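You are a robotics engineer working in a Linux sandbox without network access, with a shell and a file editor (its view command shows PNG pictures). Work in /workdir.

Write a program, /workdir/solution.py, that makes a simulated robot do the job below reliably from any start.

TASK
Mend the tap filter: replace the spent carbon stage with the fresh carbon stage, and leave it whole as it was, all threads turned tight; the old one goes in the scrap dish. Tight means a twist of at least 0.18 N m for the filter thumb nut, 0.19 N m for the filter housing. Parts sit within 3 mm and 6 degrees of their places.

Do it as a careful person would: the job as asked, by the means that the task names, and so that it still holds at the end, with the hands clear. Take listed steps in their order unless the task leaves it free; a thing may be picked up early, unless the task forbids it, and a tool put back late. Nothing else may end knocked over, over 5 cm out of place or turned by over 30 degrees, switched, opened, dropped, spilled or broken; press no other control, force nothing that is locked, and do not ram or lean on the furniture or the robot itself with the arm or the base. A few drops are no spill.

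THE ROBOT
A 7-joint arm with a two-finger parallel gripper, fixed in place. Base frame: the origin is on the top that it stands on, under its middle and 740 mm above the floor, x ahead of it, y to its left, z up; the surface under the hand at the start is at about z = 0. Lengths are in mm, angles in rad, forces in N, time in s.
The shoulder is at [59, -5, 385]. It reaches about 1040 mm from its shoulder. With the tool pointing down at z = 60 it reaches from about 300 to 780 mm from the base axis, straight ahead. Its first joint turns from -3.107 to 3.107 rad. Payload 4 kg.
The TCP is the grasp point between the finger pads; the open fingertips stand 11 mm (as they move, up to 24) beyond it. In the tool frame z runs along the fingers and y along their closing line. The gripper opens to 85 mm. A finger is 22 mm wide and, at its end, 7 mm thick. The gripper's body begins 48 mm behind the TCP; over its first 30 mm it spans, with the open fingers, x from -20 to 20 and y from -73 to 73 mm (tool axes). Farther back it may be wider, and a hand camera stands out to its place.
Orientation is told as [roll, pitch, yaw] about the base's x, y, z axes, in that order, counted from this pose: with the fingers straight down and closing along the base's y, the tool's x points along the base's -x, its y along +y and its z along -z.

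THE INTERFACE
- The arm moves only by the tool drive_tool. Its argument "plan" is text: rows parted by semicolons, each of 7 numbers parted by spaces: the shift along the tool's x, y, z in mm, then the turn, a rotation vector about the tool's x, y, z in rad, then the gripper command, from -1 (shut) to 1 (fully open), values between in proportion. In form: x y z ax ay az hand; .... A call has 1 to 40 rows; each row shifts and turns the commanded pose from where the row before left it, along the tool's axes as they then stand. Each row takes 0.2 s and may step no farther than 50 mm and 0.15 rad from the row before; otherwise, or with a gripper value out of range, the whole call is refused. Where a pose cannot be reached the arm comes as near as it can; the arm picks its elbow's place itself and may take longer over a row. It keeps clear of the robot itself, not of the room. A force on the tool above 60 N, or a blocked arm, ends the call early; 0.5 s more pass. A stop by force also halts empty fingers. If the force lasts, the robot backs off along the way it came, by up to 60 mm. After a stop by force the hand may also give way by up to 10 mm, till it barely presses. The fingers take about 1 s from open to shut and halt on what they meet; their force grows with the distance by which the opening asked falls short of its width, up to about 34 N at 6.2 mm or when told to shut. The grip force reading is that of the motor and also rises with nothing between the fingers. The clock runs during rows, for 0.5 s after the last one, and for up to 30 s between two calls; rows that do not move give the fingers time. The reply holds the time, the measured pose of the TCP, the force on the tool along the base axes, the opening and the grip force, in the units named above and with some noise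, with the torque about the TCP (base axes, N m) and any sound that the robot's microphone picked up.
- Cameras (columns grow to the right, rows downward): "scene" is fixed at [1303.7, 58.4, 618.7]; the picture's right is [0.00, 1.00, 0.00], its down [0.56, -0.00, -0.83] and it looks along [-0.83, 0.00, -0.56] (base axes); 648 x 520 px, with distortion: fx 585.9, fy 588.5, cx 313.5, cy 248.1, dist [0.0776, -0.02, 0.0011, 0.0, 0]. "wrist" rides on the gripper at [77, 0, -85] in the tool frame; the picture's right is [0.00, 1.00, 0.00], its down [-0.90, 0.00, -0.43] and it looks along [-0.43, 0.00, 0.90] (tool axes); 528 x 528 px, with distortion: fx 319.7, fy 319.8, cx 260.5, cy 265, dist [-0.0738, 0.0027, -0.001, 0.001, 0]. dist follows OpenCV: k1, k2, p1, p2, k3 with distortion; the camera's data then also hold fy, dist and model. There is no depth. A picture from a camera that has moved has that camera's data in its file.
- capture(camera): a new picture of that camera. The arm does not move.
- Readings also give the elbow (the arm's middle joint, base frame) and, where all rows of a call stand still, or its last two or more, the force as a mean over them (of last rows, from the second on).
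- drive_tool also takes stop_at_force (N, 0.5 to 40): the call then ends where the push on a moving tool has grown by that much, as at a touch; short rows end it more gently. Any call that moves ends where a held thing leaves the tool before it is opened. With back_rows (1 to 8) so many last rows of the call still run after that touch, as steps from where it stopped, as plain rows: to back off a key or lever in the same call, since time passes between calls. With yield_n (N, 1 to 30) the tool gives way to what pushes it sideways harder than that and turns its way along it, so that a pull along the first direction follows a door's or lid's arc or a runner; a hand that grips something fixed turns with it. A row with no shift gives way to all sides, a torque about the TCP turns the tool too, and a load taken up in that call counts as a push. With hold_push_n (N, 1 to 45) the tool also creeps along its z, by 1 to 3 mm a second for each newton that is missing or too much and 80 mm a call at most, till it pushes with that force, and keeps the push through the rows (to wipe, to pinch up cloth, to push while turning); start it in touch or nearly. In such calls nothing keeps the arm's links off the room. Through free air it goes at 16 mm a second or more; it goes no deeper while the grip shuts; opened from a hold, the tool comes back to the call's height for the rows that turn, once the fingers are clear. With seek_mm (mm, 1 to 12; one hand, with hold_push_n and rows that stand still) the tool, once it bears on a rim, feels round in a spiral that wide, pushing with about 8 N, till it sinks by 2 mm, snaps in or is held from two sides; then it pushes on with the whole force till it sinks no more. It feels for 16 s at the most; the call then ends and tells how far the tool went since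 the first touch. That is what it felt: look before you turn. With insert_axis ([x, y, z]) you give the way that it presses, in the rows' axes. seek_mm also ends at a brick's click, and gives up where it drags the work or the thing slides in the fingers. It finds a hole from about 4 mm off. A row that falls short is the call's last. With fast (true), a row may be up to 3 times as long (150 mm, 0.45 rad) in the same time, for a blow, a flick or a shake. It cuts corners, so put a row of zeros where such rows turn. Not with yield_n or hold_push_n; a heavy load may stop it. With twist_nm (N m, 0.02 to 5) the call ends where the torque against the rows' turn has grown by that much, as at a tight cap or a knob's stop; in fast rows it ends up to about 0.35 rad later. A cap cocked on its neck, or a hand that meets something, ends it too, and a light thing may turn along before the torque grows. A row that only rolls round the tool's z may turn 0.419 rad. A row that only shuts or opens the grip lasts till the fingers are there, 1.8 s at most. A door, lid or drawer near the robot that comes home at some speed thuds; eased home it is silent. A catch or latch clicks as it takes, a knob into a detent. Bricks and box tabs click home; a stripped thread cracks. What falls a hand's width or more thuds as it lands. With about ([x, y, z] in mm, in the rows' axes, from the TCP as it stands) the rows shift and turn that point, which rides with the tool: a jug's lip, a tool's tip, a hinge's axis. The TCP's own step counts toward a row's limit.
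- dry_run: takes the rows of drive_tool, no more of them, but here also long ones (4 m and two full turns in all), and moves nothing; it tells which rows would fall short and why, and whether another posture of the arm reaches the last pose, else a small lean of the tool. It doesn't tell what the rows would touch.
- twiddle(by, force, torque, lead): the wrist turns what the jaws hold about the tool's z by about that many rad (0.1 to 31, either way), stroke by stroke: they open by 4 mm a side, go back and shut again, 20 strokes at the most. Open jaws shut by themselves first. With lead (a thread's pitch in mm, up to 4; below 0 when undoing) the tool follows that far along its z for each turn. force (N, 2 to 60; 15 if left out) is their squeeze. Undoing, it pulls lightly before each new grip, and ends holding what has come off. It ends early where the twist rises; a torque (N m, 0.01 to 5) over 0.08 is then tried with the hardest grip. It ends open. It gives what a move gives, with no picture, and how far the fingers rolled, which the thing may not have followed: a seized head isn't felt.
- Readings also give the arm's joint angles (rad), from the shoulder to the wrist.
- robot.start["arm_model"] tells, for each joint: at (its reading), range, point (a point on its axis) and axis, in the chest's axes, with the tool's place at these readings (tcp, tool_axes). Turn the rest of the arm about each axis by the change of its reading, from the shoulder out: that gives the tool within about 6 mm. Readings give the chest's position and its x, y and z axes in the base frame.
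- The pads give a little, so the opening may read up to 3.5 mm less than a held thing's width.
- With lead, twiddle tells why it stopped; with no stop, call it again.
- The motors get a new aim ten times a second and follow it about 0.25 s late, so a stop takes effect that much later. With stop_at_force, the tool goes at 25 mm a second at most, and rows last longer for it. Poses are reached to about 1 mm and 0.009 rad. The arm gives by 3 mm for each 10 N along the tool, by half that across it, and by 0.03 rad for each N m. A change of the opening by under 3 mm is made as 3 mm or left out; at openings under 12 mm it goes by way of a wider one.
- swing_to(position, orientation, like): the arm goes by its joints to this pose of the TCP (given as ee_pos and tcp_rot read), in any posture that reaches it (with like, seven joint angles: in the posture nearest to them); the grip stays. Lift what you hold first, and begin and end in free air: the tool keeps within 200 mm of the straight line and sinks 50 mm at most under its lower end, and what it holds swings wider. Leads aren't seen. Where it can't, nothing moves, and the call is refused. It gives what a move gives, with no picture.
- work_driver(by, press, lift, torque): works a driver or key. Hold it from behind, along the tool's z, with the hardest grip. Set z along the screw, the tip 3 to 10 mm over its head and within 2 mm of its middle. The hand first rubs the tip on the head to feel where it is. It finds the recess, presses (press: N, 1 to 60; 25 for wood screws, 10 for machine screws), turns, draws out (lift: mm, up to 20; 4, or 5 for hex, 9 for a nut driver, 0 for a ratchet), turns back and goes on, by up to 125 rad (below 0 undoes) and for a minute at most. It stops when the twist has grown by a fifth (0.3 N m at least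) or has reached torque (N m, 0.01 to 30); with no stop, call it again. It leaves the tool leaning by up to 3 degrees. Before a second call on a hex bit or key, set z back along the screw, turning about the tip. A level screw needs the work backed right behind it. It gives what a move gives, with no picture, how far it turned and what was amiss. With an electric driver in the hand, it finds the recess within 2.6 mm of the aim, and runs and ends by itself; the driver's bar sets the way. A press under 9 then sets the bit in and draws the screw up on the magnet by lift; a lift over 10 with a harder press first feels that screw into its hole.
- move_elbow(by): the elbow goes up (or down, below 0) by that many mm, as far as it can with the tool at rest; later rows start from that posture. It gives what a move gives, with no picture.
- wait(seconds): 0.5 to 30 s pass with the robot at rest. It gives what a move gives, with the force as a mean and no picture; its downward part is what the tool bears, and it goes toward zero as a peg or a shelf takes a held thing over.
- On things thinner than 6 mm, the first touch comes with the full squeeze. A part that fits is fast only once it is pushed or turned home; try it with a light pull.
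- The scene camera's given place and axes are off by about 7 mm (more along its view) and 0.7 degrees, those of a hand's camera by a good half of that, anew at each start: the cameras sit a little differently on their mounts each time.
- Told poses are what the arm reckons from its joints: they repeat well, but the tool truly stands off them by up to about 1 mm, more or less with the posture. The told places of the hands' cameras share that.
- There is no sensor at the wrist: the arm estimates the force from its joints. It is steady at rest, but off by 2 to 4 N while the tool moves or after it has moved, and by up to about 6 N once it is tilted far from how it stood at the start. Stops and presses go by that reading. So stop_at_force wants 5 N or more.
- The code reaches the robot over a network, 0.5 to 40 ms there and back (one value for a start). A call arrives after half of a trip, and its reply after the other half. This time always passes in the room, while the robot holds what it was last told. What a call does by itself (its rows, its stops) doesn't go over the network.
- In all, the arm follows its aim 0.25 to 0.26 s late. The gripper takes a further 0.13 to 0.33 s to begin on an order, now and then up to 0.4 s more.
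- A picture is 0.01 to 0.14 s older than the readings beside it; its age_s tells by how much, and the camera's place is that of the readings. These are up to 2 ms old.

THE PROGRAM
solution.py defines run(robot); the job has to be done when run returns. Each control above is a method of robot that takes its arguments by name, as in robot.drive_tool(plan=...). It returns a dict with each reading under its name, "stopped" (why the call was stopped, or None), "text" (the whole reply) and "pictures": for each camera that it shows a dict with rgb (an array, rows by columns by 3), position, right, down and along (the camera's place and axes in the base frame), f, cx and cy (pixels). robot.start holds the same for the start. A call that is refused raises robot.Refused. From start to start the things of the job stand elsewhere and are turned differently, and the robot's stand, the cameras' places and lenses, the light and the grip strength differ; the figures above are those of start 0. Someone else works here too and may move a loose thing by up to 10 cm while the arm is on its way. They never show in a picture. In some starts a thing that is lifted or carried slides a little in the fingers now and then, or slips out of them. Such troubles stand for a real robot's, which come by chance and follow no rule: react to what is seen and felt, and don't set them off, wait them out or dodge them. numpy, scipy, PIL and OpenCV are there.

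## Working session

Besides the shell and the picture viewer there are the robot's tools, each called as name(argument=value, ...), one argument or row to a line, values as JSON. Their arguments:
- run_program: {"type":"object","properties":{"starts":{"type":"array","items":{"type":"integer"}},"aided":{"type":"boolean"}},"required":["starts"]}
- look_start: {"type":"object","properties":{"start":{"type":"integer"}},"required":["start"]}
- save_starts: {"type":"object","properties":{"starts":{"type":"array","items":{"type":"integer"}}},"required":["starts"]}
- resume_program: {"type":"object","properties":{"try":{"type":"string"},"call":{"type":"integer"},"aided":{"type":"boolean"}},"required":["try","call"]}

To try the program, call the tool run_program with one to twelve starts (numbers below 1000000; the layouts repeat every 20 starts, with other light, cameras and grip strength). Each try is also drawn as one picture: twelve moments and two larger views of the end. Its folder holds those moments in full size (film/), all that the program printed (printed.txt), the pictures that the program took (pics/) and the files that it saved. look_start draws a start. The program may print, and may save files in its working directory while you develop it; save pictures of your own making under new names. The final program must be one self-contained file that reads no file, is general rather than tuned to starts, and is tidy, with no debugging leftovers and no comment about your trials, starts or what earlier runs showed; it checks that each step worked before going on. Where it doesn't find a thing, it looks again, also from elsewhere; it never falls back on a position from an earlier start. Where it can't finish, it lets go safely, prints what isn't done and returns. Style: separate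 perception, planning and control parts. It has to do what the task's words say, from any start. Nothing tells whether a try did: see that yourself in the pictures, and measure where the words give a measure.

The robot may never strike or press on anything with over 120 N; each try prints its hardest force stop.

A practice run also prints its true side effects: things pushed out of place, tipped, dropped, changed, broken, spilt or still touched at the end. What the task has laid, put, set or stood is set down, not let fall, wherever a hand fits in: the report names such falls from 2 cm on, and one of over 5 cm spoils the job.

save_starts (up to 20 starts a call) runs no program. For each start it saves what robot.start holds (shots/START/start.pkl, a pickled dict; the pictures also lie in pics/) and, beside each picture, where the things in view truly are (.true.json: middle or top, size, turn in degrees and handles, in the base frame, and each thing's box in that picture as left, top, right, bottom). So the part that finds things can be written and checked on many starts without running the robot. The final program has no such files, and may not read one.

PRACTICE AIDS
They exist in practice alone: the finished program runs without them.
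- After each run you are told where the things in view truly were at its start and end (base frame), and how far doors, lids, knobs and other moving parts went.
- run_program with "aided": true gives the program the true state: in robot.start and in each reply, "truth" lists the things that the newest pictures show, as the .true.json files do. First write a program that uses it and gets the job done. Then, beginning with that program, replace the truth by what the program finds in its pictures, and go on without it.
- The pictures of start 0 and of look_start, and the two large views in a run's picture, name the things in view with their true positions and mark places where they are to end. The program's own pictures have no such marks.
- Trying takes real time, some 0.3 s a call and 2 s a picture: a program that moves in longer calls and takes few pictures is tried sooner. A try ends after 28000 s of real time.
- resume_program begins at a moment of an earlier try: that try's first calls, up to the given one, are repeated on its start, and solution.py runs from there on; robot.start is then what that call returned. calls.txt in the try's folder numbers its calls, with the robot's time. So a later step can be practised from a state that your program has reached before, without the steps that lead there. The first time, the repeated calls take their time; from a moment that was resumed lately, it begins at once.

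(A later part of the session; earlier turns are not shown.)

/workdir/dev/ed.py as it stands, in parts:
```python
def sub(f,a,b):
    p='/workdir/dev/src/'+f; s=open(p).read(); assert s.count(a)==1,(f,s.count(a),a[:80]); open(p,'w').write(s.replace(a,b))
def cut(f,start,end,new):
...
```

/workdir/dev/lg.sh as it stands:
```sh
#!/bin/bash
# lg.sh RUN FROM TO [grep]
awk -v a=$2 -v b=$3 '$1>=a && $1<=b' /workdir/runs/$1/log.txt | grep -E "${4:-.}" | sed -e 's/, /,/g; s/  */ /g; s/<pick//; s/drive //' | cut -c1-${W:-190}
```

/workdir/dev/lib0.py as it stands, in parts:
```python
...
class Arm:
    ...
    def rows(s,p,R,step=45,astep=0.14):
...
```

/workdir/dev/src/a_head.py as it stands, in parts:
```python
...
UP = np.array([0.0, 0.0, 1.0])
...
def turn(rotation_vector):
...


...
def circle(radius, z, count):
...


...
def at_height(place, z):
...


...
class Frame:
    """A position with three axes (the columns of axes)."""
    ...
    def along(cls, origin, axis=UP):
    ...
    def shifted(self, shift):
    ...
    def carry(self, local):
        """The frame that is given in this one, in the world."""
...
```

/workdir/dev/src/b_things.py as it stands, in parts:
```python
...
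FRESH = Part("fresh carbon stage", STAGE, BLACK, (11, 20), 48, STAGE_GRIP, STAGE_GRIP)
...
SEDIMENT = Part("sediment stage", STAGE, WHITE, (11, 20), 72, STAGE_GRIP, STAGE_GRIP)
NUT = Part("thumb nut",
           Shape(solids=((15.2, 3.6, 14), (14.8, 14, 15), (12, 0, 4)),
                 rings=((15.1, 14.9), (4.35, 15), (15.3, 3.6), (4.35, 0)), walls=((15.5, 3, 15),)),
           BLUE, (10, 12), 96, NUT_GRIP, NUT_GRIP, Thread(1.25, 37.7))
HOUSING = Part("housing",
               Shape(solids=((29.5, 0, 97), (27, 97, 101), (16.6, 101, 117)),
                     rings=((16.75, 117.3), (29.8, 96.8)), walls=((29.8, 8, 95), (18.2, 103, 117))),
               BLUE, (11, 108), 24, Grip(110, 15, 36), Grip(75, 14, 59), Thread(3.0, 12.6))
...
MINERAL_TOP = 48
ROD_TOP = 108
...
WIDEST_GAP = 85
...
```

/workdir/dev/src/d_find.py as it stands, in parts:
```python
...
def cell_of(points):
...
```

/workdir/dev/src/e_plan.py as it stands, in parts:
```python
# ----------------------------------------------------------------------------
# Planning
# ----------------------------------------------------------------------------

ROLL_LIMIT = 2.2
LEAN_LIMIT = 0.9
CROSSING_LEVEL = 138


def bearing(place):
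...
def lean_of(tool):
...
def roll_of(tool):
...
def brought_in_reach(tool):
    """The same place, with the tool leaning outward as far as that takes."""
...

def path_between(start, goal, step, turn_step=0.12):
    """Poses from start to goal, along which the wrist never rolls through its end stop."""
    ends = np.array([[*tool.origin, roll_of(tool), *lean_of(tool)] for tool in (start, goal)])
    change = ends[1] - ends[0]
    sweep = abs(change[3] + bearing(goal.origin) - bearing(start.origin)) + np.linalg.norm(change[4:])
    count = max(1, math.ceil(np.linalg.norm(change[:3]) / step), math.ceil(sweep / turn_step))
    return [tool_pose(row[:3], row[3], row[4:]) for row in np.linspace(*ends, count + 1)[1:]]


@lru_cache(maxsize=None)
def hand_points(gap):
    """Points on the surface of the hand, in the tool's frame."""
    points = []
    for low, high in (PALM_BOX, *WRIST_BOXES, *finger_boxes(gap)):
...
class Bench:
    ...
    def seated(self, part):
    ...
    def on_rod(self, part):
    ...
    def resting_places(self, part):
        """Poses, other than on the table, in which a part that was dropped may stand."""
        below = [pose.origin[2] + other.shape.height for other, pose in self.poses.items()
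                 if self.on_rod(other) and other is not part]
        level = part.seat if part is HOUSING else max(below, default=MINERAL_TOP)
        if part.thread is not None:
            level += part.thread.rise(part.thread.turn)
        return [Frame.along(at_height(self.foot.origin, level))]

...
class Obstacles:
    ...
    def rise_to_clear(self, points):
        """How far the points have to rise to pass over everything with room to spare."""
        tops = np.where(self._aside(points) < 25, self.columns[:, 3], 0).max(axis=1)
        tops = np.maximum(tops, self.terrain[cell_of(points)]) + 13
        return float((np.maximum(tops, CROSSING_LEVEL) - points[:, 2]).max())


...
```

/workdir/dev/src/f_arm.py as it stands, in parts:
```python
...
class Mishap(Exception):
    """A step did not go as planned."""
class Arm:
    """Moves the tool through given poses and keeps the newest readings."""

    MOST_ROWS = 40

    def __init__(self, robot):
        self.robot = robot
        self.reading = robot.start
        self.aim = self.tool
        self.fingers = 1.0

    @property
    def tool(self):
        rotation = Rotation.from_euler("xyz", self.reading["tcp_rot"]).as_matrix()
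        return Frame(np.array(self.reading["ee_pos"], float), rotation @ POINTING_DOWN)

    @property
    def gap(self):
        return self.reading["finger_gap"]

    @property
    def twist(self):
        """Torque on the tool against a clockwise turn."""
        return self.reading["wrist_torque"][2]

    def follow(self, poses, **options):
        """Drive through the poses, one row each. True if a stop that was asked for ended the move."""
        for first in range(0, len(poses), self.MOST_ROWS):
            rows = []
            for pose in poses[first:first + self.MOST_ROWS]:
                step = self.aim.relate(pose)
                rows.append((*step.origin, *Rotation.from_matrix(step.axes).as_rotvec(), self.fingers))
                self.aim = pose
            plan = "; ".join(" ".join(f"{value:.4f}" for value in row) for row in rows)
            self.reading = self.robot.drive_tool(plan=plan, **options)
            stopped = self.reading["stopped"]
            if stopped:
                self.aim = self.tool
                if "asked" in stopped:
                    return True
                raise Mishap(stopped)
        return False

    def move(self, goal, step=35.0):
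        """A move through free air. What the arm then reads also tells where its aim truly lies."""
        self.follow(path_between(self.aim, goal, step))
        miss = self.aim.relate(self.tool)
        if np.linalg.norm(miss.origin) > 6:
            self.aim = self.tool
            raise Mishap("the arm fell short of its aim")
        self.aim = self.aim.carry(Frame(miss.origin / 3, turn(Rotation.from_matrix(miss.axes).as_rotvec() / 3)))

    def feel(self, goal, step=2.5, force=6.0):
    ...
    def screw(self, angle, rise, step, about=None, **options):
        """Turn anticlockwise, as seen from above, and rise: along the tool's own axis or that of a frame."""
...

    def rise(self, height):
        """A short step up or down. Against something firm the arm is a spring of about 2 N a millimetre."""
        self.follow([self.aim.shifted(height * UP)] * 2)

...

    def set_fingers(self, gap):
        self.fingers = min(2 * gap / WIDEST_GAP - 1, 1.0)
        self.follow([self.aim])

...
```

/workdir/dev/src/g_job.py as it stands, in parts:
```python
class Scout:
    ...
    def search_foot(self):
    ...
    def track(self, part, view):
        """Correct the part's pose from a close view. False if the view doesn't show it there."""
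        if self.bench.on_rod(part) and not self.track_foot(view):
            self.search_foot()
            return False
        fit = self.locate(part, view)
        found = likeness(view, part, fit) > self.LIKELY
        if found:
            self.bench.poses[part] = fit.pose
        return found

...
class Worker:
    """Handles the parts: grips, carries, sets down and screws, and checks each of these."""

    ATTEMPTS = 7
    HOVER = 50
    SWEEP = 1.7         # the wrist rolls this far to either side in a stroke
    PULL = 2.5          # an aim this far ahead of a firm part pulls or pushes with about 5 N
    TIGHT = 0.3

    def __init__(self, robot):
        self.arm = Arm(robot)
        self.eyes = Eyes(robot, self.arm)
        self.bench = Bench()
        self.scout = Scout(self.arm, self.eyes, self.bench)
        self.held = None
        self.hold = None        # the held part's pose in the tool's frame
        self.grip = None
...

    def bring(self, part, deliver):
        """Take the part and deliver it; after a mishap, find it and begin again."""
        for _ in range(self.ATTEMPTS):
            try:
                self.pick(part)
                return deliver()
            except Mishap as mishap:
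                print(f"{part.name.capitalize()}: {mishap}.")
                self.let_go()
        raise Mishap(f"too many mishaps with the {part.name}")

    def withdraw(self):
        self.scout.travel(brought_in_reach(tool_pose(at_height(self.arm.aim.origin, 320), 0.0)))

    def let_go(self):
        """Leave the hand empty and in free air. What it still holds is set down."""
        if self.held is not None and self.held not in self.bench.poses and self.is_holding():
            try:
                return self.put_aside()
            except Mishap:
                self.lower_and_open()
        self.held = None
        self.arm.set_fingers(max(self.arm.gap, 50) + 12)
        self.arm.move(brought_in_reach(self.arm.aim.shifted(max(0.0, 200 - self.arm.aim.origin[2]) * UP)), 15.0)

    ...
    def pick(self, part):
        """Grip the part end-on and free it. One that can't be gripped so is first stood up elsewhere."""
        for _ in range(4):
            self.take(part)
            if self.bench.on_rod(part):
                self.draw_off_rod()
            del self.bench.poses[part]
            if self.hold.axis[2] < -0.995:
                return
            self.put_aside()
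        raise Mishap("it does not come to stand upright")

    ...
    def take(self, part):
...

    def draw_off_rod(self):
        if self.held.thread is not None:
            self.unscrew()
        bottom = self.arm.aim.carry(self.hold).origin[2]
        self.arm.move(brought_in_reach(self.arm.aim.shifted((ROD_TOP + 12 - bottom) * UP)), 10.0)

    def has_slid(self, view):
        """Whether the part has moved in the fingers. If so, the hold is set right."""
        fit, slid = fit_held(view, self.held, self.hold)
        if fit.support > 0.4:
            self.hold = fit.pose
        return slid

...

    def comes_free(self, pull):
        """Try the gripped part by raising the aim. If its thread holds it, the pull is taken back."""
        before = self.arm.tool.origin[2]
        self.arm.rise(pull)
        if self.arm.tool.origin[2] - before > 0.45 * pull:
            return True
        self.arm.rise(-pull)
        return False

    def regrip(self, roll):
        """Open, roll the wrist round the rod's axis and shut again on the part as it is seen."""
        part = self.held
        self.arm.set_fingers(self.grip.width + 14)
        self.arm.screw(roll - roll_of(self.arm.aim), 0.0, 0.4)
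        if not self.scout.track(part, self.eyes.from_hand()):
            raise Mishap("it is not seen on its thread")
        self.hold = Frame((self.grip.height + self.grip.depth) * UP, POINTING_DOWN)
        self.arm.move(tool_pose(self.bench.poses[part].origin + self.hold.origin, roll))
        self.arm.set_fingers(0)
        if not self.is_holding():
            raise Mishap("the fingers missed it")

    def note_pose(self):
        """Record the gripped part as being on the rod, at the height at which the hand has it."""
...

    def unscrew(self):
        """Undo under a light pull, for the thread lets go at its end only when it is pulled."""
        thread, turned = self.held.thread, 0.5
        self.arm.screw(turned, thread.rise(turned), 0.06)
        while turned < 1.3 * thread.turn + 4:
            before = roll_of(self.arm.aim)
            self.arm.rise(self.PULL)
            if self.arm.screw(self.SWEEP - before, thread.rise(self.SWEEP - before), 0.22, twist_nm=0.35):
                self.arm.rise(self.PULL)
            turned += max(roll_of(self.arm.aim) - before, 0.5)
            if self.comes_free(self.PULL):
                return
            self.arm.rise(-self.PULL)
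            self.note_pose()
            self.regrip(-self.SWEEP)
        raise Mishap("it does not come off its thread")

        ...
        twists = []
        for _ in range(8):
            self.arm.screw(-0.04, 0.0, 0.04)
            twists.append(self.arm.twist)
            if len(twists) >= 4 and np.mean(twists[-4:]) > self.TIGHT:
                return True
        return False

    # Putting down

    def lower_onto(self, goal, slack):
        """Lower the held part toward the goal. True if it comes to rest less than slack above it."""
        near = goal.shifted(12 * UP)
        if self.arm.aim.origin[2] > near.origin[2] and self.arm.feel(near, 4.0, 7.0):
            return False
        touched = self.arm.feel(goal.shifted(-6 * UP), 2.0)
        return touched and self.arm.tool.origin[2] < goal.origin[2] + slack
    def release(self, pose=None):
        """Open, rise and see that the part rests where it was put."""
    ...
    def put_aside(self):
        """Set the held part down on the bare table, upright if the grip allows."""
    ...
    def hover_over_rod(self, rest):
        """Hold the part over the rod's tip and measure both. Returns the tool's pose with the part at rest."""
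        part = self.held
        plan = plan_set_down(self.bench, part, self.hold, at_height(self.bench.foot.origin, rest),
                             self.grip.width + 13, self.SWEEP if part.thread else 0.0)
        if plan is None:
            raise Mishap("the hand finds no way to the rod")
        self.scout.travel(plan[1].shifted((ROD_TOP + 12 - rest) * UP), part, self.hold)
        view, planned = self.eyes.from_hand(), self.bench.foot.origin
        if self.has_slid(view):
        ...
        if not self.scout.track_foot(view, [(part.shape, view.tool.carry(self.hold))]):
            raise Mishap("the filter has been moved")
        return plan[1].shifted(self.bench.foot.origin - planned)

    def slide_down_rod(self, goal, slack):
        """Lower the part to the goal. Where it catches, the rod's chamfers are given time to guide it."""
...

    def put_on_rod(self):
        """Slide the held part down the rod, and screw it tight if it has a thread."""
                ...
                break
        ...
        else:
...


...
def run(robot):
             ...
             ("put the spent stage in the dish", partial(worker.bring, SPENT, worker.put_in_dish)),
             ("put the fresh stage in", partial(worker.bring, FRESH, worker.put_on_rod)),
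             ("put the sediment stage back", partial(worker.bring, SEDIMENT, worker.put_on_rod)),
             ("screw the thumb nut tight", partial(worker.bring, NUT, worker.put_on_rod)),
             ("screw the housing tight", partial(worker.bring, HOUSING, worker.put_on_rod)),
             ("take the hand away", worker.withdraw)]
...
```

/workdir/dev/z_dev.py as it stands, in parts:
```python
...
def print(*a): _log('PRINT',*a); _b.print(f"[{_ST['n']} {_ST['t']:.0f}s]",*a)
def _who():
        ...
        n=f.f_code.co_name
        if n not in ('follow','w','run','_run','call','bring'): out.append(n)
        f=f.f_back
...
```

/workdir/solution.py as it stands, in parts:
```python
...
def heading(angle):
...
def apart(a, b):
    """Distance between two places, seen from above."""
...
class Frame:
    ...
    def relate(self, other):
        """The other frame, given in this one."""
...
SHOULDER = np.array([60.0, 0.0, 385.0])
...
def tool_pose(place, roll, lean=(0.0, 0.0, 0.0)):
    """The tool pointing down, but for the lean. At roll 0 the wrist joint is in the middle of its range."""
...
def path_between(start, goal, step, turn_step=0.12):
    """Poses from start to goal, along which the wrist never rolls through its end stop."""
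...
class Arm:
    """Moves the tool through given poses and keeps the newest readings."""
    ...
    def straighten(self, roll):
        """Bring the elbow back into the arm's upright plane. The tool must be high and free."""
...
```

```bash
cd /workdir && cat dev/ed.py && cat > /tmp/e1.py <<'EOF'
import sys; sys.path.insert(0,'/workdir')
from dev.ed import sub, cut
F='dev/src/f_arm.py'
sub(F,'''        self.fingers = 1.0

''','''        self.fingers = 1.0
        self.idle = np.zeros(2)     # what pull and twist read on average in free air

''')
cut(F,'''    @property
    def twist(self):''','''    def follow(''','''    @property
    def pull(self):
        """Force with which the tool pulls upward."""
        return -self.reading["ft_force"][2] - self.idle[0]

    @property
    def twist(self):
        """Torque on the tool against a clockwise turn."""
        return self.reading["wrist_torque"][2] - self.idle[1]

''')
sub(F,'''            raise Mishap("the arm fell short of its aim")
''','''            raise Mishap("the arm fell short of its aim")
        self.idle += 0.1 * np.array([self.pull, self.twist])
''')
cut(F,'''    def rise(self, height):''','''    def set_fingers(''','''    def strain(self, pull):
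        """Pull upward with that force, or push if it is below 0. False if what the tool holds gives way."""
        start = self.tool.origin[2]
        for _ in range(6):
            if abs(pull - self.pull) < 1.2:
                break
            self.follow([self.aim.shifted(np.clip((pull - self.pull) / self.STIFFNESS, -2.5, 2.5) * UP)] * 2)
            if abs(self.tool.origin[2] - start) > 3:
                return False
        return True

    def wind(self, pitch, twist):
        """Screw in, stroke by stroke. Returns the angle turned and whether a resistance ended it; ends open."""
        self.reading = self.robot.twiddle(by=31.0, force=22.0, torque=twist, lead=pitch)
        self.aim, self.fingers = self.tool, 2 * self.gap / WIDEST_GAP - 1
        return self.reading["fingers rolled"], bool(self.reading["stopped"])

''')
sub(F,'''    MOST_ROWS = 40
''','''    MOST_ROWS = 40
    STIFFNESS = 3.0     # N a millimetre along the tool, at the most
''')
G='dev/src/g_job.py'
sub(G,'''            self.search_foot()
            return False
        fit = self.locate''','''            self.search_foot()
            raise Mishap("the filter has been moved")
        fit = self.locate''')
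sub(G,'''    PULL = 2.5          # an aim this far ahead of a firm part pulls or pushes with about 5 N
    TIGHT = 0.3
''','''    LIGHT, FIRM = 5.5, 8.5      # forces along a thread; the loose filter weighs about twice as much
    TIGHT = 0.25
''')
cut(G,'''    def bring(self, part, deliver):''','''    def withdraw(self):''','''    def persist(self, part, *steps):
        """Do the steps; after a mishap, free the hand and begin them again."""
        for _ in range(self.ATTEMPTS):
            try:
                for step in steps:
                    step(part)
                return
            except Mishap as mishap:
                print(f"{part.name.capitalize()}: {mishap}.")
                self.let_go()
        raise Mishap(f"too many mishaps with the {part.name}")

    def bring(self, part, deliver):
        self.persist(part, self.pick, lambda _: deliver())

    def screw_on(self, part):
        self.bring(part, self.start_thread)
        self.persist(part, self.tighten)

''')
cut(G,'''    def comes_free(self, pull):''','''    def regrip(self, roll):''','')
cut(G,'''    def unscrew(self):''','''    # Putting down''','''    def is_seated(self, part):
        return self.bench.on_rod(part) and abs(self.bench.poses[part].origin[2] - part.seat) < 2

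    def unscrew(self):
        """Loosen under a push, which steadies the foot; undo under a pull, without which the thread won't let go."""
        thread, turned = self.held.thread, 0.0
        if self.is_seated(self.held):
            self.arm.strain(-self.LIGHT)
            self.arm.screw(0.9, thread.rise(0.9), 0.07)
        while turned < 1.3 * thread.turn + 4:
            before = roll_of(self.arm.aim)
            if not self.arm.strain(self.LIGHT):
                return
            self.arm.screw(self.SWEEP - before, thread.rise(self.SWEEP - before), 0.22, twist_nm=0.3)
            turned += max(roll_of(self.arm.aim) - before, 0.5)
            if not self.arm.strain(self.FIRM):
                return
            self.note_pose()
            self.regrip(-self.SWEEP)
        raise Mishap("it does not come off its thread")

    def thread_takes(self):
        """Turn the part on by one stroke under a light push. True if it then withstands a pull."""
        part, angle = self.held, roll_of(self.arm.aim) + self.SWEEP
        self.note_pose()
        self.arm.strain(-self.LIGHT)
        self.arm.screw(-angle, -part.thread.rise(angle), 0.14, about=self.arm.aim.carry(self.hold))
        self.note_pose()
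        if self.arm.strain(self.FIRM):
            return True
        del self.bench.poses[part]
        return False

    def tighten(self, part):
        """Screw the part home. It is tight when it is seen down and has twice stood the twist."""
        if self.held is None:
            self.take(part)
        self.regrip(self.SWEEP)
        stops = 0
        for _ in range(8):
            angle, stopped = self.arm.wind(part.thread.pitch, self.TIGHT)
            height = max(self.bench.poses[part].origin[2] - part.thread.rise(angle), part.seat)
            self.bench.poses[part] = Frame.along(at_height(self.bench.foot.origin, height))
            self.regrip(self.SWEEP)
            if stopped and self.is_seated(part):
                stops += 1
                if self.bears_twist() or stops > 1:
                    return self.leave_seated()
        raise Mishap("it does not turn tight")

    def bears_twist(self):
        """Push, and turn on in small steps. True once the mean of several readings is well above tight."""
        self.arm.strain(-self.FIRM)
        twists = []
        for _ in range(10):
            self.arm.screw(-0.03, 0.0, 0.03)
            twists.append(self.arm.twist)
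            if len(twists) >= 4 and np.mean(twists[-4:]) > self.TIGHT + 0.05:
                return True
        return np.mean(twists[3:]) > self.TIGHT - 0.05

''')
cut(G,'''    def put_on_rod(self):''','''

# ----------------------------------------------------------------------------
# The job''','''    def put_on_rod(self, is_on=lambda: True):
        """Slide the held part down the rod, as far as it goes without turning."""
        part, thread = self.held, self.held.thread
        rest = part.seat + (thread.rise(thread.turn) if thread else 0)
        for offset in (np.zeros(3), np.zeros(3), *circle(1.3, 0, 5), *circle(2.5, 0, 7)):
            goal = self.hover_over_rod(rest).shifted(offset)
            if self.slide_down_rod(goal, 2.3 if part is NUT else 4) and is_on():
                return
            self.lift_off_rod()
        raise Mishap("it does not go onto the rod")

    def stack(self):
        self.put_on_rod()
        self.leave_seated()

    def start_thread(self):
        self.put_on_rod(self.thread_takes)

    def leave_seated(self):
        part = self.held
        if not self.release(self.bench.seated(part)) or not self.is_seated(part):
            raise Mishap("it is not seen in its place")
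''')
sub(G,'''            if self.bench.on_rod(part):
                self.draw_off_rod()
''','''            if self.bench.on_rod(part):
                if part.thread is not None:
                    self.unscrew()
                self.lift_off_rod()
''')
cut(G,'''    def draw_off_rod(self):''','''    def has_slid(''','''    def lift_off_rod(self):
        bottom = self.arm.aim.carry(self.hold).origin[2]
        self.arm.move(brought_in_reach(self.arm.aim.shifted((OVER_ROD - bottom) * UP)), 10.0)

''')
sub(G,"plan[1].shifted((ROD_TOP + 12 - rest) * UP)","plan[1].shifted((OVER_ROD - rest) * UP)")
sub(G,'''            raise Mishap("the filter has been moved")
        return plan[1]''','''            self.put_aside()
            self.scout.search_foot()
            raise Mishap("the filter has been moved")
        return plan[1]''')
sub(G,"partial(worker.bring, FRESH, worker.put_on_rod)","partial(worker.bring, FRESH, worker.stack)")
sub(G,"partial(worker.bring, SEDIMENT, worker.put_on_rod)","partial(worker.bring, SEDIMENT, worker.stack)")
sub(G,"partial(worker.bring, NUT, worker.put_on_rod)","partial(worker.screw_on, NUT)")
sub(G,"partial(worker.bring, HOUSING, worker.put_on_rod)","partial(worker.screw_on, HOUSING)")
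sub(G,'''        self.arm.screw(roll - roll_of(self.arm.aim), 0.0, 0.4)
''','''        self.arm.screw(-self.arm.wrist_angle, 0.0, 0.4) if abs(self.arm.wrist_angle) > 2.2 else None
        self.arm.screw(roll - roll_of(self.arm.aim), 0.0, 0.4)
''') if 0 else None
P='dev/src/e_plan.py'
sub(P,"CROSSING_LEVEL = 138\n","OVER_ROD = ROD_TOP + 18\nCROSSING_LEVEL = 144\n")
sub(P,"self.terrain[cell_of(points)]) + 13","self.terrain[cell_of(points)]) + 18")
sub(P,'''        level = part.seat if part is HOUSING else max(below, default=MINERAL_TOP)
        if part.thread is not None:
            level += part.thread.rise(part.thread.turn)
        return [Frame.along(at_height(self.foot.origin, level))]''','''        level = part.seat if part is HOUSING else max(below, default=MINERAL_TOP)
        rises = np.linspace(0, part.thread.rise(part.thread.turn), 4) if part.thread else [0.0]
        return [Frame.along(at_height(self.foot.origin, level + rise)) for rise in rises]''')
EOF
python3 /tmp/e1.py && sed -i "s/^_wrapm(Worker,'comes_free'.*/_wrapm(Arm,'strain',lambda s,r,p:f'{p} {r} pull {s.pull:.1f} idle {_r(s.idle,2)}')/; s/^_wrapm(Arm,'wind'.*/_wrapm(Arm,'wind',lambda s,r,*a:f\"{r} {s.reading['stopped']}\")/; s/'call','bring')/'call','bring','persist','<lambda>')/" dev/z_dev.py && grep -n "strain\|wind" dev/z_dev.py
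```

```text
def sub(f,a,b):
    p='/workdir/dev/src/'+f; s=open(p).read(); assert s.count(a)==1,(f,s.count(a),a[:80]); open(p,'w').write(s.replace(a,b))
def cut(f,start,end,new):
    p='/workdir/dev/src/'+f; s=open(p).read(); assert s.count(start)==1,(f,start); i=s.index(start); j=s.index(end,i) if end else len(s); open(p,'w').write(s[:i]+new+s[j:])Traceback (most recent call last):
  File "/tmp/e1.py", line 4, in <module>
    sub(F,'''        self.fingers = 1.0
    ~~~^^^^^^^^^^^^^^^^^^^^^^^^^^^^^^^^
    
    
    ...<2 lines>...
    
    
    ''')
    ^^^^
  File "/workdir/dev/ed.py", line 2, in sub
    p='/workdir/dev/src/'+f; s=open(p).read(); assert s.count(a)==1,(f,s.count(a),a[:80]); open(p,'w').write(s.replace(a,b))
                               ~~~~^^^
FileNotFoundError: [Errno 2] No such file or directory: '/workdir/dev/src/dev/src/f_arm.py'
```

```bash
cd /workdir && sed -i "s#'dev/src/\([a-z_]*.py\)'#'\1'#" /tmp/e1.py && python3 - <<'EOF'
s=open('/tmp/e1.py').read()
s=s.replace('''        self.aim, self.fingers = self.tool, 2 * self.gap / WIDEST_GAP - 1
        return self.reading["fingers rolled"], bool(self.reading["stopped"])
''','''        angle, stopped = self.reading["fingers rolled"], bool(self.reading["stopped"])
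        self.aim, self.fingers = self.tool, 2 * self.gap / WIDEST_GAP - 1
        self.screw(-self.reading["joint angles"][6], 0.0, 0.4)
        return angle, stopped
''')
open('/tmp/e1.py','w').write(s)
EOF
python3 /tmp/e1.py && sed -i "s/^_wrapm(Worker,'comes_free'.*/_wrapm(Arm,'strain',lambda s,r,p:f'{p} {r} pull {s.pull:.1f} idle {_r(s.idle,2)}')/; s/'call','bring')/'call','bring','persist','<lambda>')/" dev/z_dev.py && grep -n "strain\|wind" dev/z_dev.py; grep " twidd " runs/016_start0/log.txt | head -3 | cut -c150-420; cat dev/build.sh
```

```text
62:_wrapm(Arm,'strain',lambda s,r,p:f'{p} {r} pull {s.pull:.1f} idle {_r(s.idle,2)}')
64:_wrapm(Arm,'wind',lambda s,r,*a:r)
1.0, 'force': 22.0, 'torque': 0.3, 'lead': 1.25}
1.0, 'force': 22.0, 'torque': 0.3, 'lead': 1.25}
0, 'force': 22.0, 'torque': 0.3, 'lead': 1.25} stopped: the twist at the wrist rose to the torque asked for
#!/bin/bash
# build.sh [extra dev file]
cd /workdir; cat dev/src/[a-h]_*.py $1 > solution.py
```

```bash
cd /workdir && python3 - <<'EOF'
from dev.ed import sub, cut
G='g_job.py'
sub(G,"                    step(part)\n","                    step()\n")
sub(G,"self.persist(part, self.pick, lambda _: deliver())","self.persist(part, partial(self.pick, part), deliver)")
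sub(G,"self.persist(part, self.tighten)","self.persist(part, partial(self.tighten, part))")
EOF
dev/build.sh dev/z_dev.py && python3 -c "import ast;ast.parse(open('solution.py').read())" && python3 -c "import solution"
```

```text
(no output)
```

run_program(
  starts=[1,3,4,5],
  aided=true,
)

```text
start 1: the program ran to its end; ended at 862 s after 524 calls; force stops 0; side effects: none; picture: runs/017_start1/film.png
truly, at the start (base frame, mm): filter foot middle [424.0, 214.0, 62.0], turned 66.0 degrees; mineral stage middle [443.0, 201.0, 36.0], turned 66.0 degrees; fresh carbon stage middle [589.0, 288.0, 12.0], turned 10.0 degrees; sediment stage middle [443.0, 201.0, 84.0], turned 66.0 degrees; filter housing middle [443.0, 201.0, 83.0], turned 66.0 degrees; spent carbon stage middle [443.0, 201.0, 60.0], turned 66.0 degrees; filter scrap top [642.0, 446.0, 5.0], turned 40.0 degrees; leaflet middle [346.0, 561.0, 133.0], turned 27.0 degrees
truly, at the end (base frame, mm): filter foot middle [421.0, 211.0, 62.0], turned 63.0 degrees; mineral stage middle [440.0, 197.0, 36.0], turned 63.0 degrees; fresh carbon stage middle [440.0, 197.0, 60.0], turned -62.0 degrees; sediment stage middle [440.0, 197.0, 84.0], turned 47.0 degrees; filter housing middle [439.0, 197.0, 83.0], turned 161.0 degrees; spent carbon stage middle [643.0, 444.0, 17.0], turned -178.0 degrees; filter scrap top [642.0, 446.0, 5.0], turned 40.0 degrees; leaflet middle [346.0, 561.0, 133.0], turned 27.0 degrees; scrap dish middle [642.0, 446.0, 13.0], turned 40.0 degrees
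[331 450s] Fresh carbon stage: it has slid in the fingers.
[524 862s] The filter is mended.

start 3: the program ran to its end; ended at 877 s after 525 calls; force stops 0; side effects: none; picture: runs/017_start3/film.png
truly, at the start (base frame, mm): filter foot middle [439.0, -152.0, 62.0], turned 164.0 degrees; mineral stage middle [448.0, -132.0, 36.0], turned 164.0 degrees; fresh carbon stage middle [551.0, 7.0, 12.0], turned -152.0 degrees; sediment stage middle [448.0, -132.0, 84.0], turned 164.0 degrees; filter housing middle [448.0, -132.0, 83.0], turned 164.0 degrees; spent carbon stage middle [448.0, -132.0, 60.0], turned 164.0 degrees; filter scrap top [364.0, 96.0, 5.0], turned 139.0 degrees; scrap dish middle [364.0, 96.0, 13.0], turned 139.0 degrees
truly, at the end (base frame, mm): filter foot middle [439.0, -152.0, 62.0], turned 163.0 degrees; mineral stage middle [449.0, -131.0, 36.0], turned 163.0 degrees; fresh carbon stage middle [449.0, -132.0, 60.0], turned -47.0 degrees; sediment stage middle [450.0, -131.0, 84.0], turned -167.0 degrees; filter housing middle [449.0, -131.0, 83.0], turned -59.0 degrees; spent carbon stage middle [364.0, 96.0, 17.0], turned 104.0 degrees; filter scrap top [364.0, 96.0, 5.0], turned 139.0 degrees; leaflet middle [313.0, -360.0, 133.0], turned 136.0 degrees; scrap dish middle [364.0, 96.0, 13.0], turned 139.0 degrees
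[525 877s] The filter is mended.

start 4: the program ran to its end; ended at 873 s after 505 calls; force stops 0; side effects: none; picture: runs/017_start4/film.png
truly, at the start (base frame, mm): filter foot middle [540.0, -206.0, 62.0], turned 96.0 degrees; mineral stage middle [563.0, -207.0, 36.0], turned 96.0 degrees; fresh carbon stage middle [340.0, -131.0, 12.0], turned -115.0 degrees; sediment stage middle [563.0, -207.0, 84.0], turned 96.0 degrees; filter housing middle [563.0, -207.0, 83.0], turned 96.0 degrees; spent carbon stage middle [563.0, -207.0, 60.0], turned 96.0 degrees; filter scrap top [376.0, 24.0, 5.0], turned 99.0 degrees; leaflet middle [243.0, -328.0, 133.0], turned 143.0 degrees; scrap dish middle [376.0, 24.0, 13.0], turned 99.0 degrees
truly, at the end (base frame, mm): filter foot middle [541.0, -206.0, 62.0], turned 96.0 degrees; mineral stage middle [564.0, -207.0, 36.0], turned 96.0 degrees; fresh carbon stage middle [564.0, -208.0, 60.0], turned -40.0 degrees; sediment stage middle [564.0, -207.0, 84.0], turned -39.0 degrees; filter housing middle [563.0, -207.0, 83.0], turned 126.0 degrees; spent carbon stage middle [376.0, 24.0, 17.0], turned 126.0 degrees; filter scrap top [376.0, 24.0, 5.0], turned 99.0 degrees; leaflet middle [243.0, -328.0, 133.0], turned 143.0 degrees; scrap dish middle [376.0, 24.0, 13.0], turned 99.0 degrees
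[505 873s] The filter is mended.

start 5: the program ran to its end; ended at 475 s after 337 calls; force stops 0; side effects: none; picture: runs/017_start5/film.png
truly, at the start (base frame, mm): filter foot middle [416.0, 183.0, 62.0], turned -175.0 degrees; mineral stage middle [417.0, 205.0, 36.0], turned -175.0 degrees; fresh carbon stage middle [268.0, 337.0, 12.0], turned 63.0 degrees; sediment stage middle [417.0, 205.0, 84.0], turned -175.0 degrees; filter thumb nut middle [417.0, 205.0, 103.0], turned -175.0 degrees; filter housing middle [417.0, 205.0, 83.0], turned -175.0 degrees; spent carbon stage middle [417.0, 205.0, 60.0], turned -175.0 degrees; filter scrap top [189.0, 194.0, 5.0], turned -180.0 degrees; scrap dish middle [189.0, 194.0, 13.0], turned -180.0 degrees
truly, at the end (base frame, mm): filter foot middle [414.0, 184.0, 62.0], turned -176.0 degrees; mineral stage middle [416.0, 207.0, 36.0], turned -176.0 degrees; fresh carbon stage middle [268.0, 337.0, 12.0], turned 63.0 degrees; sediment stage middle [560.0, 168.0, 12.0], turned 103.0 degrees; filter thumb nut middle [551.0, 268.0, 8.0], turned -90.0 degrees; filter housing middle [432.0, 405.0, 59.0], turned -95.0 degrees; spent carbon stage middle [188.0, 192.0, 17.0], turned 165.0 degrees; filter scrap top [189.0, 194.0, 5.0], turned -180.0 degrees; scrap dish middle [189.0, 194.0, 13.0], turned -180.0 degrees; leaflet middle [381.0, -86.0, 133.0], turned -168.0 degrees
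[329 457s] Spent carbon stage: it met something above the dish's floor.
[335 473s] Stopped: the arm fell short of its aim.
[335 473s] Not done: put the spent stage in the dish; put the fresh stage in; put the sediment stage back; screw the thumb nut tight; screw the housing tight; take the hand away.
```

```bash
cd /workdir && W=230 dev/lg.sh 017_start5 310 340 | grep -v PIC | sed 's/ax \[0.0,0.0,1.0\]//'
```

```text
 310 431.2 move<travel<hover_over p [415.7,207.3,159.9] r [-0.003,-0.005,-1.567] F [0.4,-1.8,-0.1] tq 0.19 g 66.8 j [0.1,1.1] 
 311 432.2 wait rest<from_hand<hover_over p [415.5,207.2,159.7] r [-0.003,-0.005,-1.567] F [0.5,-1.8,-0.2] tq 0.2 g 66.8 j [0.1,1.1] 
 312 432.2 track_foot 0.73 [416.3,207.0,0.0] T [416.0,207.0,36.0] -176.0
 312 432.2 track spent carbon stage True (0.69,0.69) [416.4,207.1,48.0]  T [416.0,207.0,60.0] tilt 0 yaw -176.0
 313 433.2 move<hover_over<take p [415.5,207.2,123.1] r [-0.002,0.0,-1.568] F [0.2,-1.7,1.5] tq 0.03 g 66.8 j [0.0,1.1] 
 314 435.8 feel<take p [415.7,206.7,73.1] r [-0.002,0.0,-1.568] F [-0.4,-1.5,0.8] tq 0.22 g 66.5 j [0.0,1.1] {'stop_at_force': 9.0}
 315 436.8 wait rest<from_hand<take p [415.9,206.8,73.6] r [0.0,0.002,-1.568] F [-0.4,-1.6,0.8] tq 0.23 g 66.8 j [0.0,1.1] 
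 317 438.9 set_fingers<shut_fingers<take p [416.1,206.8,73.7] r [-0.002,0.002,-1.574] F [0.0,-1.5,0.5] tq 0.03 g 46.9 j [0.0,1.1] 
 318 439.9 wait rest<is_holding<shut_fingers p [416.1,206.8,73.7] r [-0.002,0.002,-1.574] F [0.1,-1.5,0.4] tq 0.04 g 46.9 j [0.0,1.1] 
 319 440.9 wait rest<from_hand<shut_fingers p [416.1,206.8,73.7] r [-0.002,0.002,-1.574] F [0.1,-1.4,0.4] tq 0.03 g 46.9 j [0.0,1.1] 
 320 440.9 take [-0.0,-0.3,25.7] ax [0.002,-0.002,-1.0]
 321 443.1 move<lift_off_rod p [416.0,207.3,152.3] r [0.0,0.002,-1.574] F [-0.1,-0.6,-1.6] tq -0.04 g 46.9 j [0.1,1.1] 
 322 444.4 move<travel<put_in_dish p [415.7,207.3,169.8] r [0.0,0.002,-1.574] F [0.9,-1.1,-0.6] tq 0.15 g 46.9 j [0.1,1.1] 
 323 447.2 move<travel<put_in_dish p [188.6,191.4,169.0] r [0.003,0.003,-1.831] F [0.3,-1.2,-0.3] tq 0.1 g 46.9 j [0.1,0.5] 
 324 449.1 move<travel<put_in_dish p [188.6,191.6,140.2] r [-0.001,0.0,-1.836] F [-1.0,-2.6,0.2] tq 0.02 g 46.9 j [-0.4,-0.7] 
 325 450.1 wait rest<from_hand<put_in_dish p [188.6,191.8,140.1] r [-0.002,0.0,-1.834] F [-1.0,-3.0,0.4] tq 0.04 g 46.9 j [-0.4,-0.7] 
 326 450.1 fit_held spent carbon stage slid=False 0.81 [-0.0,-0.3,25.7] ax [0.002,-0.002,-1.0] was [-0.0,-0.3,25.7] T [189.0,192.0,126.0] tilt 0 yaw 169.0 TH [0.3,0.4,26.1]
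 327 452.7 move<put_in_dish<<module> p [189.5,194.0,70.4] r [-0.004,-0.002,-1.839] F [-0.9,-0.7,-0.2] tq 0.1 g 46.9 j [-1.5,-1.4] 
 328 454.8 feel<lower_onto<put_in_dish p [188.5,192.5,41.9] r [-0.002,-0.004,-1.838] F [-0.3,-1.8,0.3] tq 0.09 g 46.9 j [-1.5,-1.4] {'stop_at_force': 7.0}
 329 457.1 feel<lower_onto<put_in_dish p [188.0,191.4,32.4] r [-0.002,-0.005,-1.838] F [0.7,-1.6,-0.3] tq 0.13 g 46.9 j [-1.5,-1.4] {'stop_at_force': 6.0}
 329 457.1 lower_onto False goal [188.3,191.9,30.7] at [188.0,191.4,32.4]
 329 457.1 PRINT Spent carbon stage: it met something above the dish's floor.
 330 458.1 wait rest<is_holding<let_go p [188.0,191.4,32.5] r [-0.002,-0.004,-1.838] F [0.7,-1.5,-0.3] tq 0.14 g 46.9 j [-1.5,-1.4] 
 331 460.3 move<travel<put_aside p [188.1,191.5,177.1] r [-0.002,-0.005,-1.838] F [0.1,-2.2,-0.5] tq 0.05 g 46.9 j [-1.7,-1.3] 
 332 461.3 wait rest<is_holding<lower_and_open p [188.2,191.5,176.8] r [-0.002,-0.005,-1.838] F [0.2,-2.5,-0.3] tq 0.07 g 46.9 j [-1.7,-1.3] 
 333 469.4 feel<lower_and_open<let_go p [188.0,191.5,32.3] r [-0.002,-0.005,-1.838] F [0.2,-1.5,0.8] tq 0.15 g 46.5 j [-1.4,-1.4] {'stop_at_force': 6.0} out of reach,approached as far as the arm can: row 38 (row 38: the arm would 
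 334 470.5 set_fingers<let_go<<module> p [188.0,191.5,32.3] r [-0.002,-0.005,-1.838] F [0.2,-1.5,1.1] tq 0.15 g 62.3 j [-1.4,-1.4] 
 335 473.4 move<let_go<<module> p [187.8,190.6,212.6] r [-0.002,0.002,-1.838] F [0.4,-1.3,-1.5] tq 0.03 g 62.3 j [-1.8,-1.2] 
 335 473.4 PRINT Stopped: the arm fell short of its aim.
 335 473.4 PRINT Not done: put the spent stage in the dish; put the fresh stage in; put the sediment stage back; screw the thumb nut tight; screw the housing tight; take the hand away.
 336 474.7 set_fingers<let_go<<module> p [187.8,190.6,212.4] r [-0.002,0.0,-1.838] F [0.4,-1.3,-1.3] tq 0.03 g 74.5 j [-1.8,-1.2] 
 337 475.4 move<let_go<<module> p [187.7,190.6,212.4] r [-0.002,0.0,-1.838] F [0.4,-1.3,-1.4] tq 0.03 g 74.5 j [-1.8,-1.2] 
```

View /workdir/runs/017_start5/film.png

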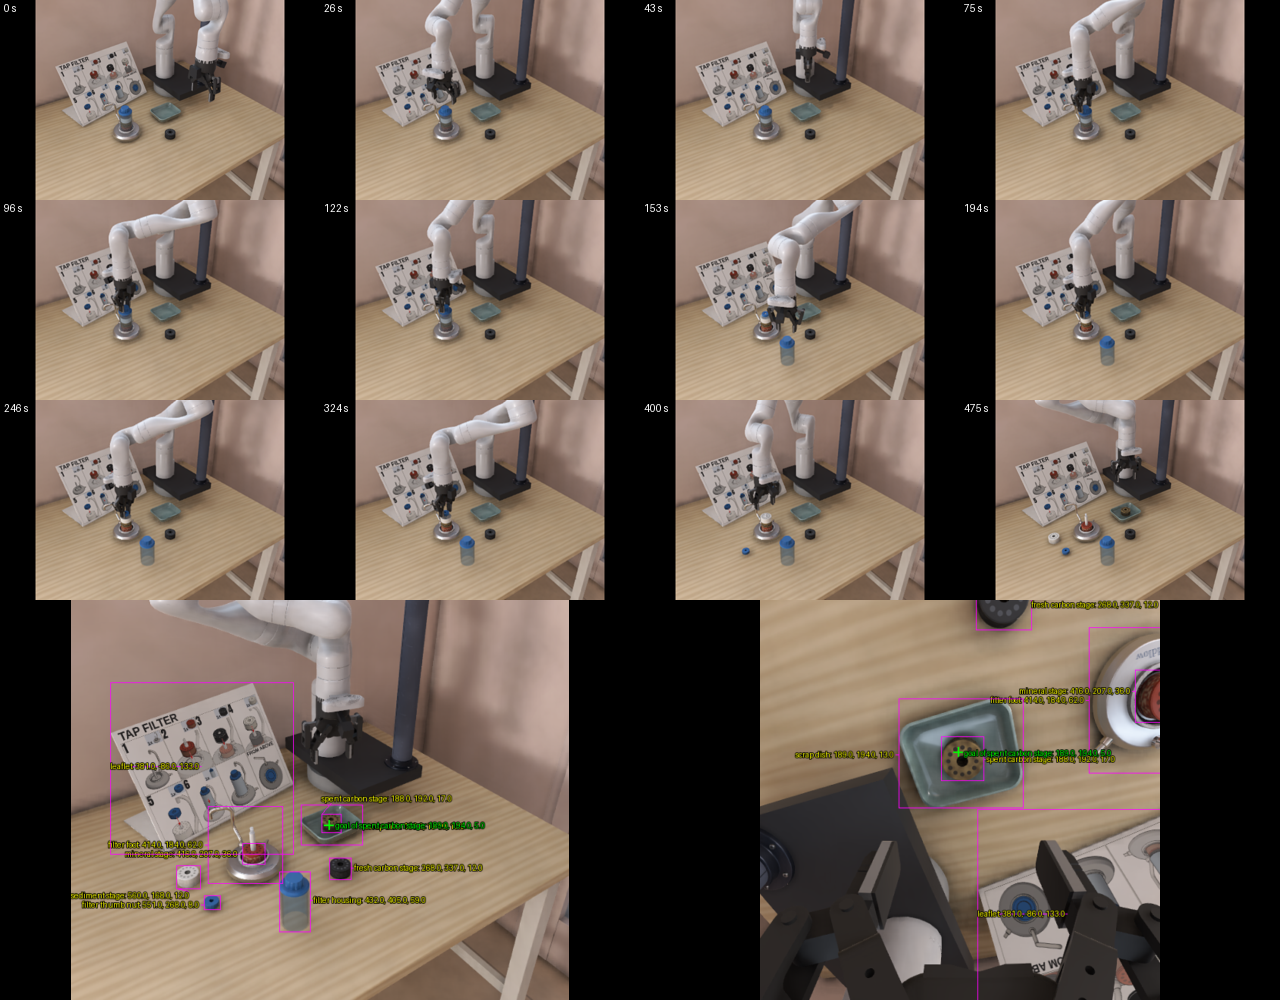

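```bash
cd /workdir && grep -E "^ *(32[3-9]|33[0-7]) " runs/017_start5/log.txt | grep -oE "out of.*" | cut -c1-300; cat dev/fk.py | head -30; python3 - <<'EOF'
import pickle,json,glob,math
s=pickle.load(open('shots/5/start.pkl','rb'))
print([ (j.get('range')) for j in s['arm_model']['joints']] if 'joints' in s['arm_model'] else s['arm_model'])
for k in range(20):
    f=glob.glob(f'shots/{k}/**/*scene*.true.json',recursive=True)[0]
    t=json.load(open(f)); t=t if isinstance(t,list) else t.get('things',t)
    d={x['name']:x.get('centre') or x.get('top') for x in t}
    out=[]
    for n in ('mineral stage','fresh carbon stage','scrap dish'):
        p=d.get(n) or d.get('filter scrap') if n=='scrap dish' else d.get(n)
        out.append('None' if not p else f"r{math.hypot(p[0]-60,p[1]):.0f} b{math.degrees(math.atan2(p[1],p[0]-60)):.0f}")
    print(k,out, end=' | ' if k%2==0 else '\n')
EOF
```

```text
out of reach, approached as far as the arm can: row 38 (row 38: the arm would meet the robot's body; short by 3.0 mm and 0.0 rad)
import numpy as np, pickle
from scipy.spatial.transform import Rotation as Rot
def fk(m,q,chest=np.array([0,0,384.7])):
    R=np.eye(3); t=np.zeros(3); pts=[]
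    for a,p,d in zip(m['axis'],m['point'],np.array(q)-m['at']):
        p=np.array(p); pts.append(R@p+t+chest)
        a=np.array(a)/np.linalg.norm(a); Rj=Rot.from_rotvec(a*d).as_matrix()
        t=t+R@(p-Rj@p); R=R@Rj
    return R@np.array(m['tcp'])+t+chest, R@np.array(m['tool_axes']).T, np.array(pts)
if __name__=='__main__':
    m=pickle.load(open('shots/0/start.pkl','rb'))['arm_model']
    np.set_printoptions(precision=3,suppress=True)
    for q in ([0,0,0,0,0,0,0],[0,.6,0,1.6,0,np.pi-2.2,0],[0,.6,0,1.6,0,np.pi-2.2,1.57],[0.15, 1.408, -1.124, 0.264, 1.096, 1.621, 2.957],[-0.323, 1.129, -1.306, 1.745, 1.164, 1.262, 2.728]):
        p,R,pts=fk(m,q); print(q,p,Rot.from_matrix(R@np.diag([-1,1,-1])).as_euler('xyz'),pts[3])
    for s in range(20):
        st=pickle.load(open(f'shots/{s}/start.pkl','rb')); print(s,st['joint angles'],st['chest position'],st['elbow'])
{'at': [1.15872, 0.54891, -0.12985, 1.56643, 0.07819, 1.03079, 1.83137], 'range': [[-3.05433, 3.05433], [-2.19911, 2.19911], [-3.05433, 3.05433], [0.03491, 2.53073], [-3.05433, 3.05433], [-2.04204, 2.04204], [-3.05433, 3.05433]], 'point': [[60.0, 0.0, -128.3], [64.9, -2.2, 0.0], [114.7, 95.9, 179.5], [152.6, 198.3, 359.4], [192.6, 373.0, 252.8], [215.8, 460.9, 198.4], [215.6, 461.1, 31.0]], 'axis': [[0.0, 0.0, 1.0], [-0.9163, 0.4005, 0.0], [-0.2089, -0.478, -0.8531], [-0.9529, 0.2958, 0.0676], [-0.221, -0.8291, 0.5136], [-0.9662, 0.2578, 0.0006], [0.0004, -0.0008, 1.0]], 'slides': [False, False, False, False, False, False, False], 'tcp': [215.5, 461.2, -111.1], 'tool_axes': [[-1.0, 0.0003, 0.0004], [0.0003, 1.0, 0.0008], [-0.0004, 0.0008, -1.0]]}
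0 ['r463 b20', 'r612 b-0', 'r719 b14'] | 1 ['r433 b28', 'r602 b29', 'r733 b37']
2 ['r440 b38', 'r606 b47', 'r741 b37'] | 3 ['r410 b-19', 'r491 b1', 'r319 b18']
4 ['r544 b-22', 'r309 b-25', 'r317 b4'] | 5 ['r412 b30', 'r396 b58', 'r233 b56']
6 ['r465 b9', 'r651 b21', 'r761 b32'] | 7 ['r597 b-14', 'r479 b-49', 'r342 b-38']
8 ['r688 b-25', 'r473 b-20', 'r435 b-2'] | 9 ['r589 b-17', 'r415 b-35', 'r310 b-23']
10 ['r446 b40', 'r599 b48', 'r797 b47'] | 11 ['r617 b-20', 'r417 b-14', 'r287 b-7']
12 ['r500 b24', 'r658 b7', 'r732 b22'] | 13 ['r459 b46', 'r660 b42', 'r773 b52']
14 ['r433 b37', 'r636 b12', 'r726 b23'] | 15 ['r578 b-83', 'r383 b-60', 'r247 b-93']
16 ['r637 b-22', 'r473 b-18', 'r350 b-42'] | 17 ['r440 b54', 'r578 b53', 'r774 b50']
18 ['r482 b35', 'r679 b26', 'r651 b11'] | 19 ['r600 b-36', 'r436 b-31', 'r505 b-4']
```

```bash
cd /workdir && cat > /tmp/x.py <<'EOF'


def run(robot):
    arm=Arm(robot); arm.set_fingers(62)
    out=[]
    first=True
    for b in (0,30,56,75,-60,-93):
        B=math.radians(b)
        arm.move(tool_pose(SHOULDER*[1,1,0]+400*heading(B)+345*UP,0.0)); arm.straighten(0.0)
        for roll in (0.0,1.57):
            row=[]
            for lean in (0,0.12,0.25):
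                best=None
                for r in (300,280,260,245,230,215,200):
                    p=SHOULDER*[1,1,0]+r*heading(B)+24*UP
                    g=tool_pose(p,roll,-lean*np.cross(heading(B),UP))
                    a=arm.aim; rows=[]
                    for q in path_between(a,g.shifted(140*UP),60,0.4)+path_between(g.shifted(140*UP),g,20):
                        s=a.relate(q); a=q
                        rows.append(' '.join(f'{v:.4f}' for v in (*s.origin,*Rotation.from_matrix(s.axes).as_rotvec(),arm.fingers)))
                    rep=robot.dry_run(plan='; '.join(rows))
                    t=rep['text'] if isinstance(rep,dict) else str(rep)
                    if first: out.append(str({k:str(v)[:300] for k,v in rep.items()})); first=False
                    if 'short' in t and 'by' in t:
                        out.append(f'{b} {roll} {lean} r{r} '+t[:260].replace('\n',' | ')); break
                    best=r
                row.append(best)
            out.append(f'== b{b} roll {roll}: {row}')
    open('out.txt','w').write('\n'.join(out))
EOF
cp solution.py dev/sol_017.py; cat dev/src/[a-f]_*.py /tmp/x.py > solution.py
```

```text
(no output)
```

run_program(
  starts=[5],
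)

```text
start 5: the program crashed; ended at 22 s after 152 calls; force stops 0; side effects: none; picture: runs/018_start5/film.png
truly, at the start (base frame, mm): filter foot middle [416.0, 183.0, 62.0], turned -175.0 degrees; mineral stage middle [417.0, 205.0, 36.0], turned -175.0 degrees; fresh carbon stage middle [268.0, 337.0, 12.0], turned 63.0 degrees; sediment stage middle [417.0, 205.0, 84.0], turned -175.0 degrees; filter thumb nut middle [417.0, 205.0, 103.0], turned -175.0 degrees; filter housing middle [417.0, 205.0, 83.0], turned -175.0 degrees; spent carbon stage middle [417.0, 205.0, 60.0], turned -175.0 degrees; filter scrap top [189.0, 194.0, 5.0], turned -180.0 degrees; scrap dish middle [189.0, 194.0, 13.0], turned -180.0 degrees
truly, at the end (base frame, mm): filter foot middle [416.0, 183.0, 62.0], turned -175.0 degrees; mineral stage middle [417.0, 205.0, 36.0], turned -175.0 degrees; fresh carbon stage middle [268.0, 337.0, 12.0], turned 63.0 degrees; sediment stage middle [417.0, 205.0, 84.0], turned -175.0 degrees; filter thumb nut middle [417.0, 205.0, 103.0], turned -175.0 degrees; filter housing middle [417.0, 205.0, 83.0], turned -175.0 degrees; spent carbon stage middle [417.0, 205.0, 60.0], turned -175.0 degrees; filter scrap top [189.0, 194.0, 5.0], turned -180.0 degrees; scrap dish middle [189.0, 194.0, 13.0], turned -180.0 degrees
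Traceback (most recent call last):
  File "solution.py", line 1003, in run
    arm.move(tool_pose(SHOULDER*[1,1,0]+400*heading(B)+345*UP,0.0)); arm.straighten(0.0)
    ~~~~~~~~^^^^^^^^^^^^^^^^^^^^^^^^^^^^^^^^^^^^^^^^^^^^^^^^^^^^^^^
  File "solution.py", line 921, in move
    self.follow(path_between(self.aim, goal, step))
    ~~~~~~~~~~~^^^^^^^^^^^^^^^^^^^^^^^^^^^^^^^^^^^^
  File "solution.py", line 910, in follow
    self.reading = self.robot.drive_tool(plan=plan, **options)
                   ~~~~~~~~~~~~~~~~~~~~~^^^^^^^^^^^^^^^^^^^^^^
Refused: row 9 steps farther than a row can; nothing moved
```

```bash
cd /workdir && python3 - <<'EOF'
from dev.ed import sub, cut
cut('e_plan.py','def path_between(','@lru_cache','''def path_between(start, goal, step, turn_step=0.12):
    """Poses from start to goal, on an arc round the robot, so that the wrist never rolls through its end stop."""
    ends = np.array([[apart(tool.origin, SHOULDER), bearing(tool.origin), tool.origin[2], roll_of(tool), *lean_of(tool)]
                     for tool in (start, goal)])
    outward, around, upward, roll, *lean = ends[1] - ends[0]
    length = math.hypot(outward, around * ends[:, 0].max(), upward)
    sweep = abs(roll + around) + np.linalg.norm(lean)
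    count = max(1, math.ceil(length / step), math.ceil(sweep / turn_step))
    return [tool_pose(at_height(SHOULDER + row[0] * heading(row[1]), row[2]), row[3], row[4:])
            for row in np.linspace(*ends, count + 1)[1:]]


''')
EOF
cat dev/src/[a-f]_*.py /tmp/x.py > solution.py; python3 -c "import solution"
```

```text
(no output)
```

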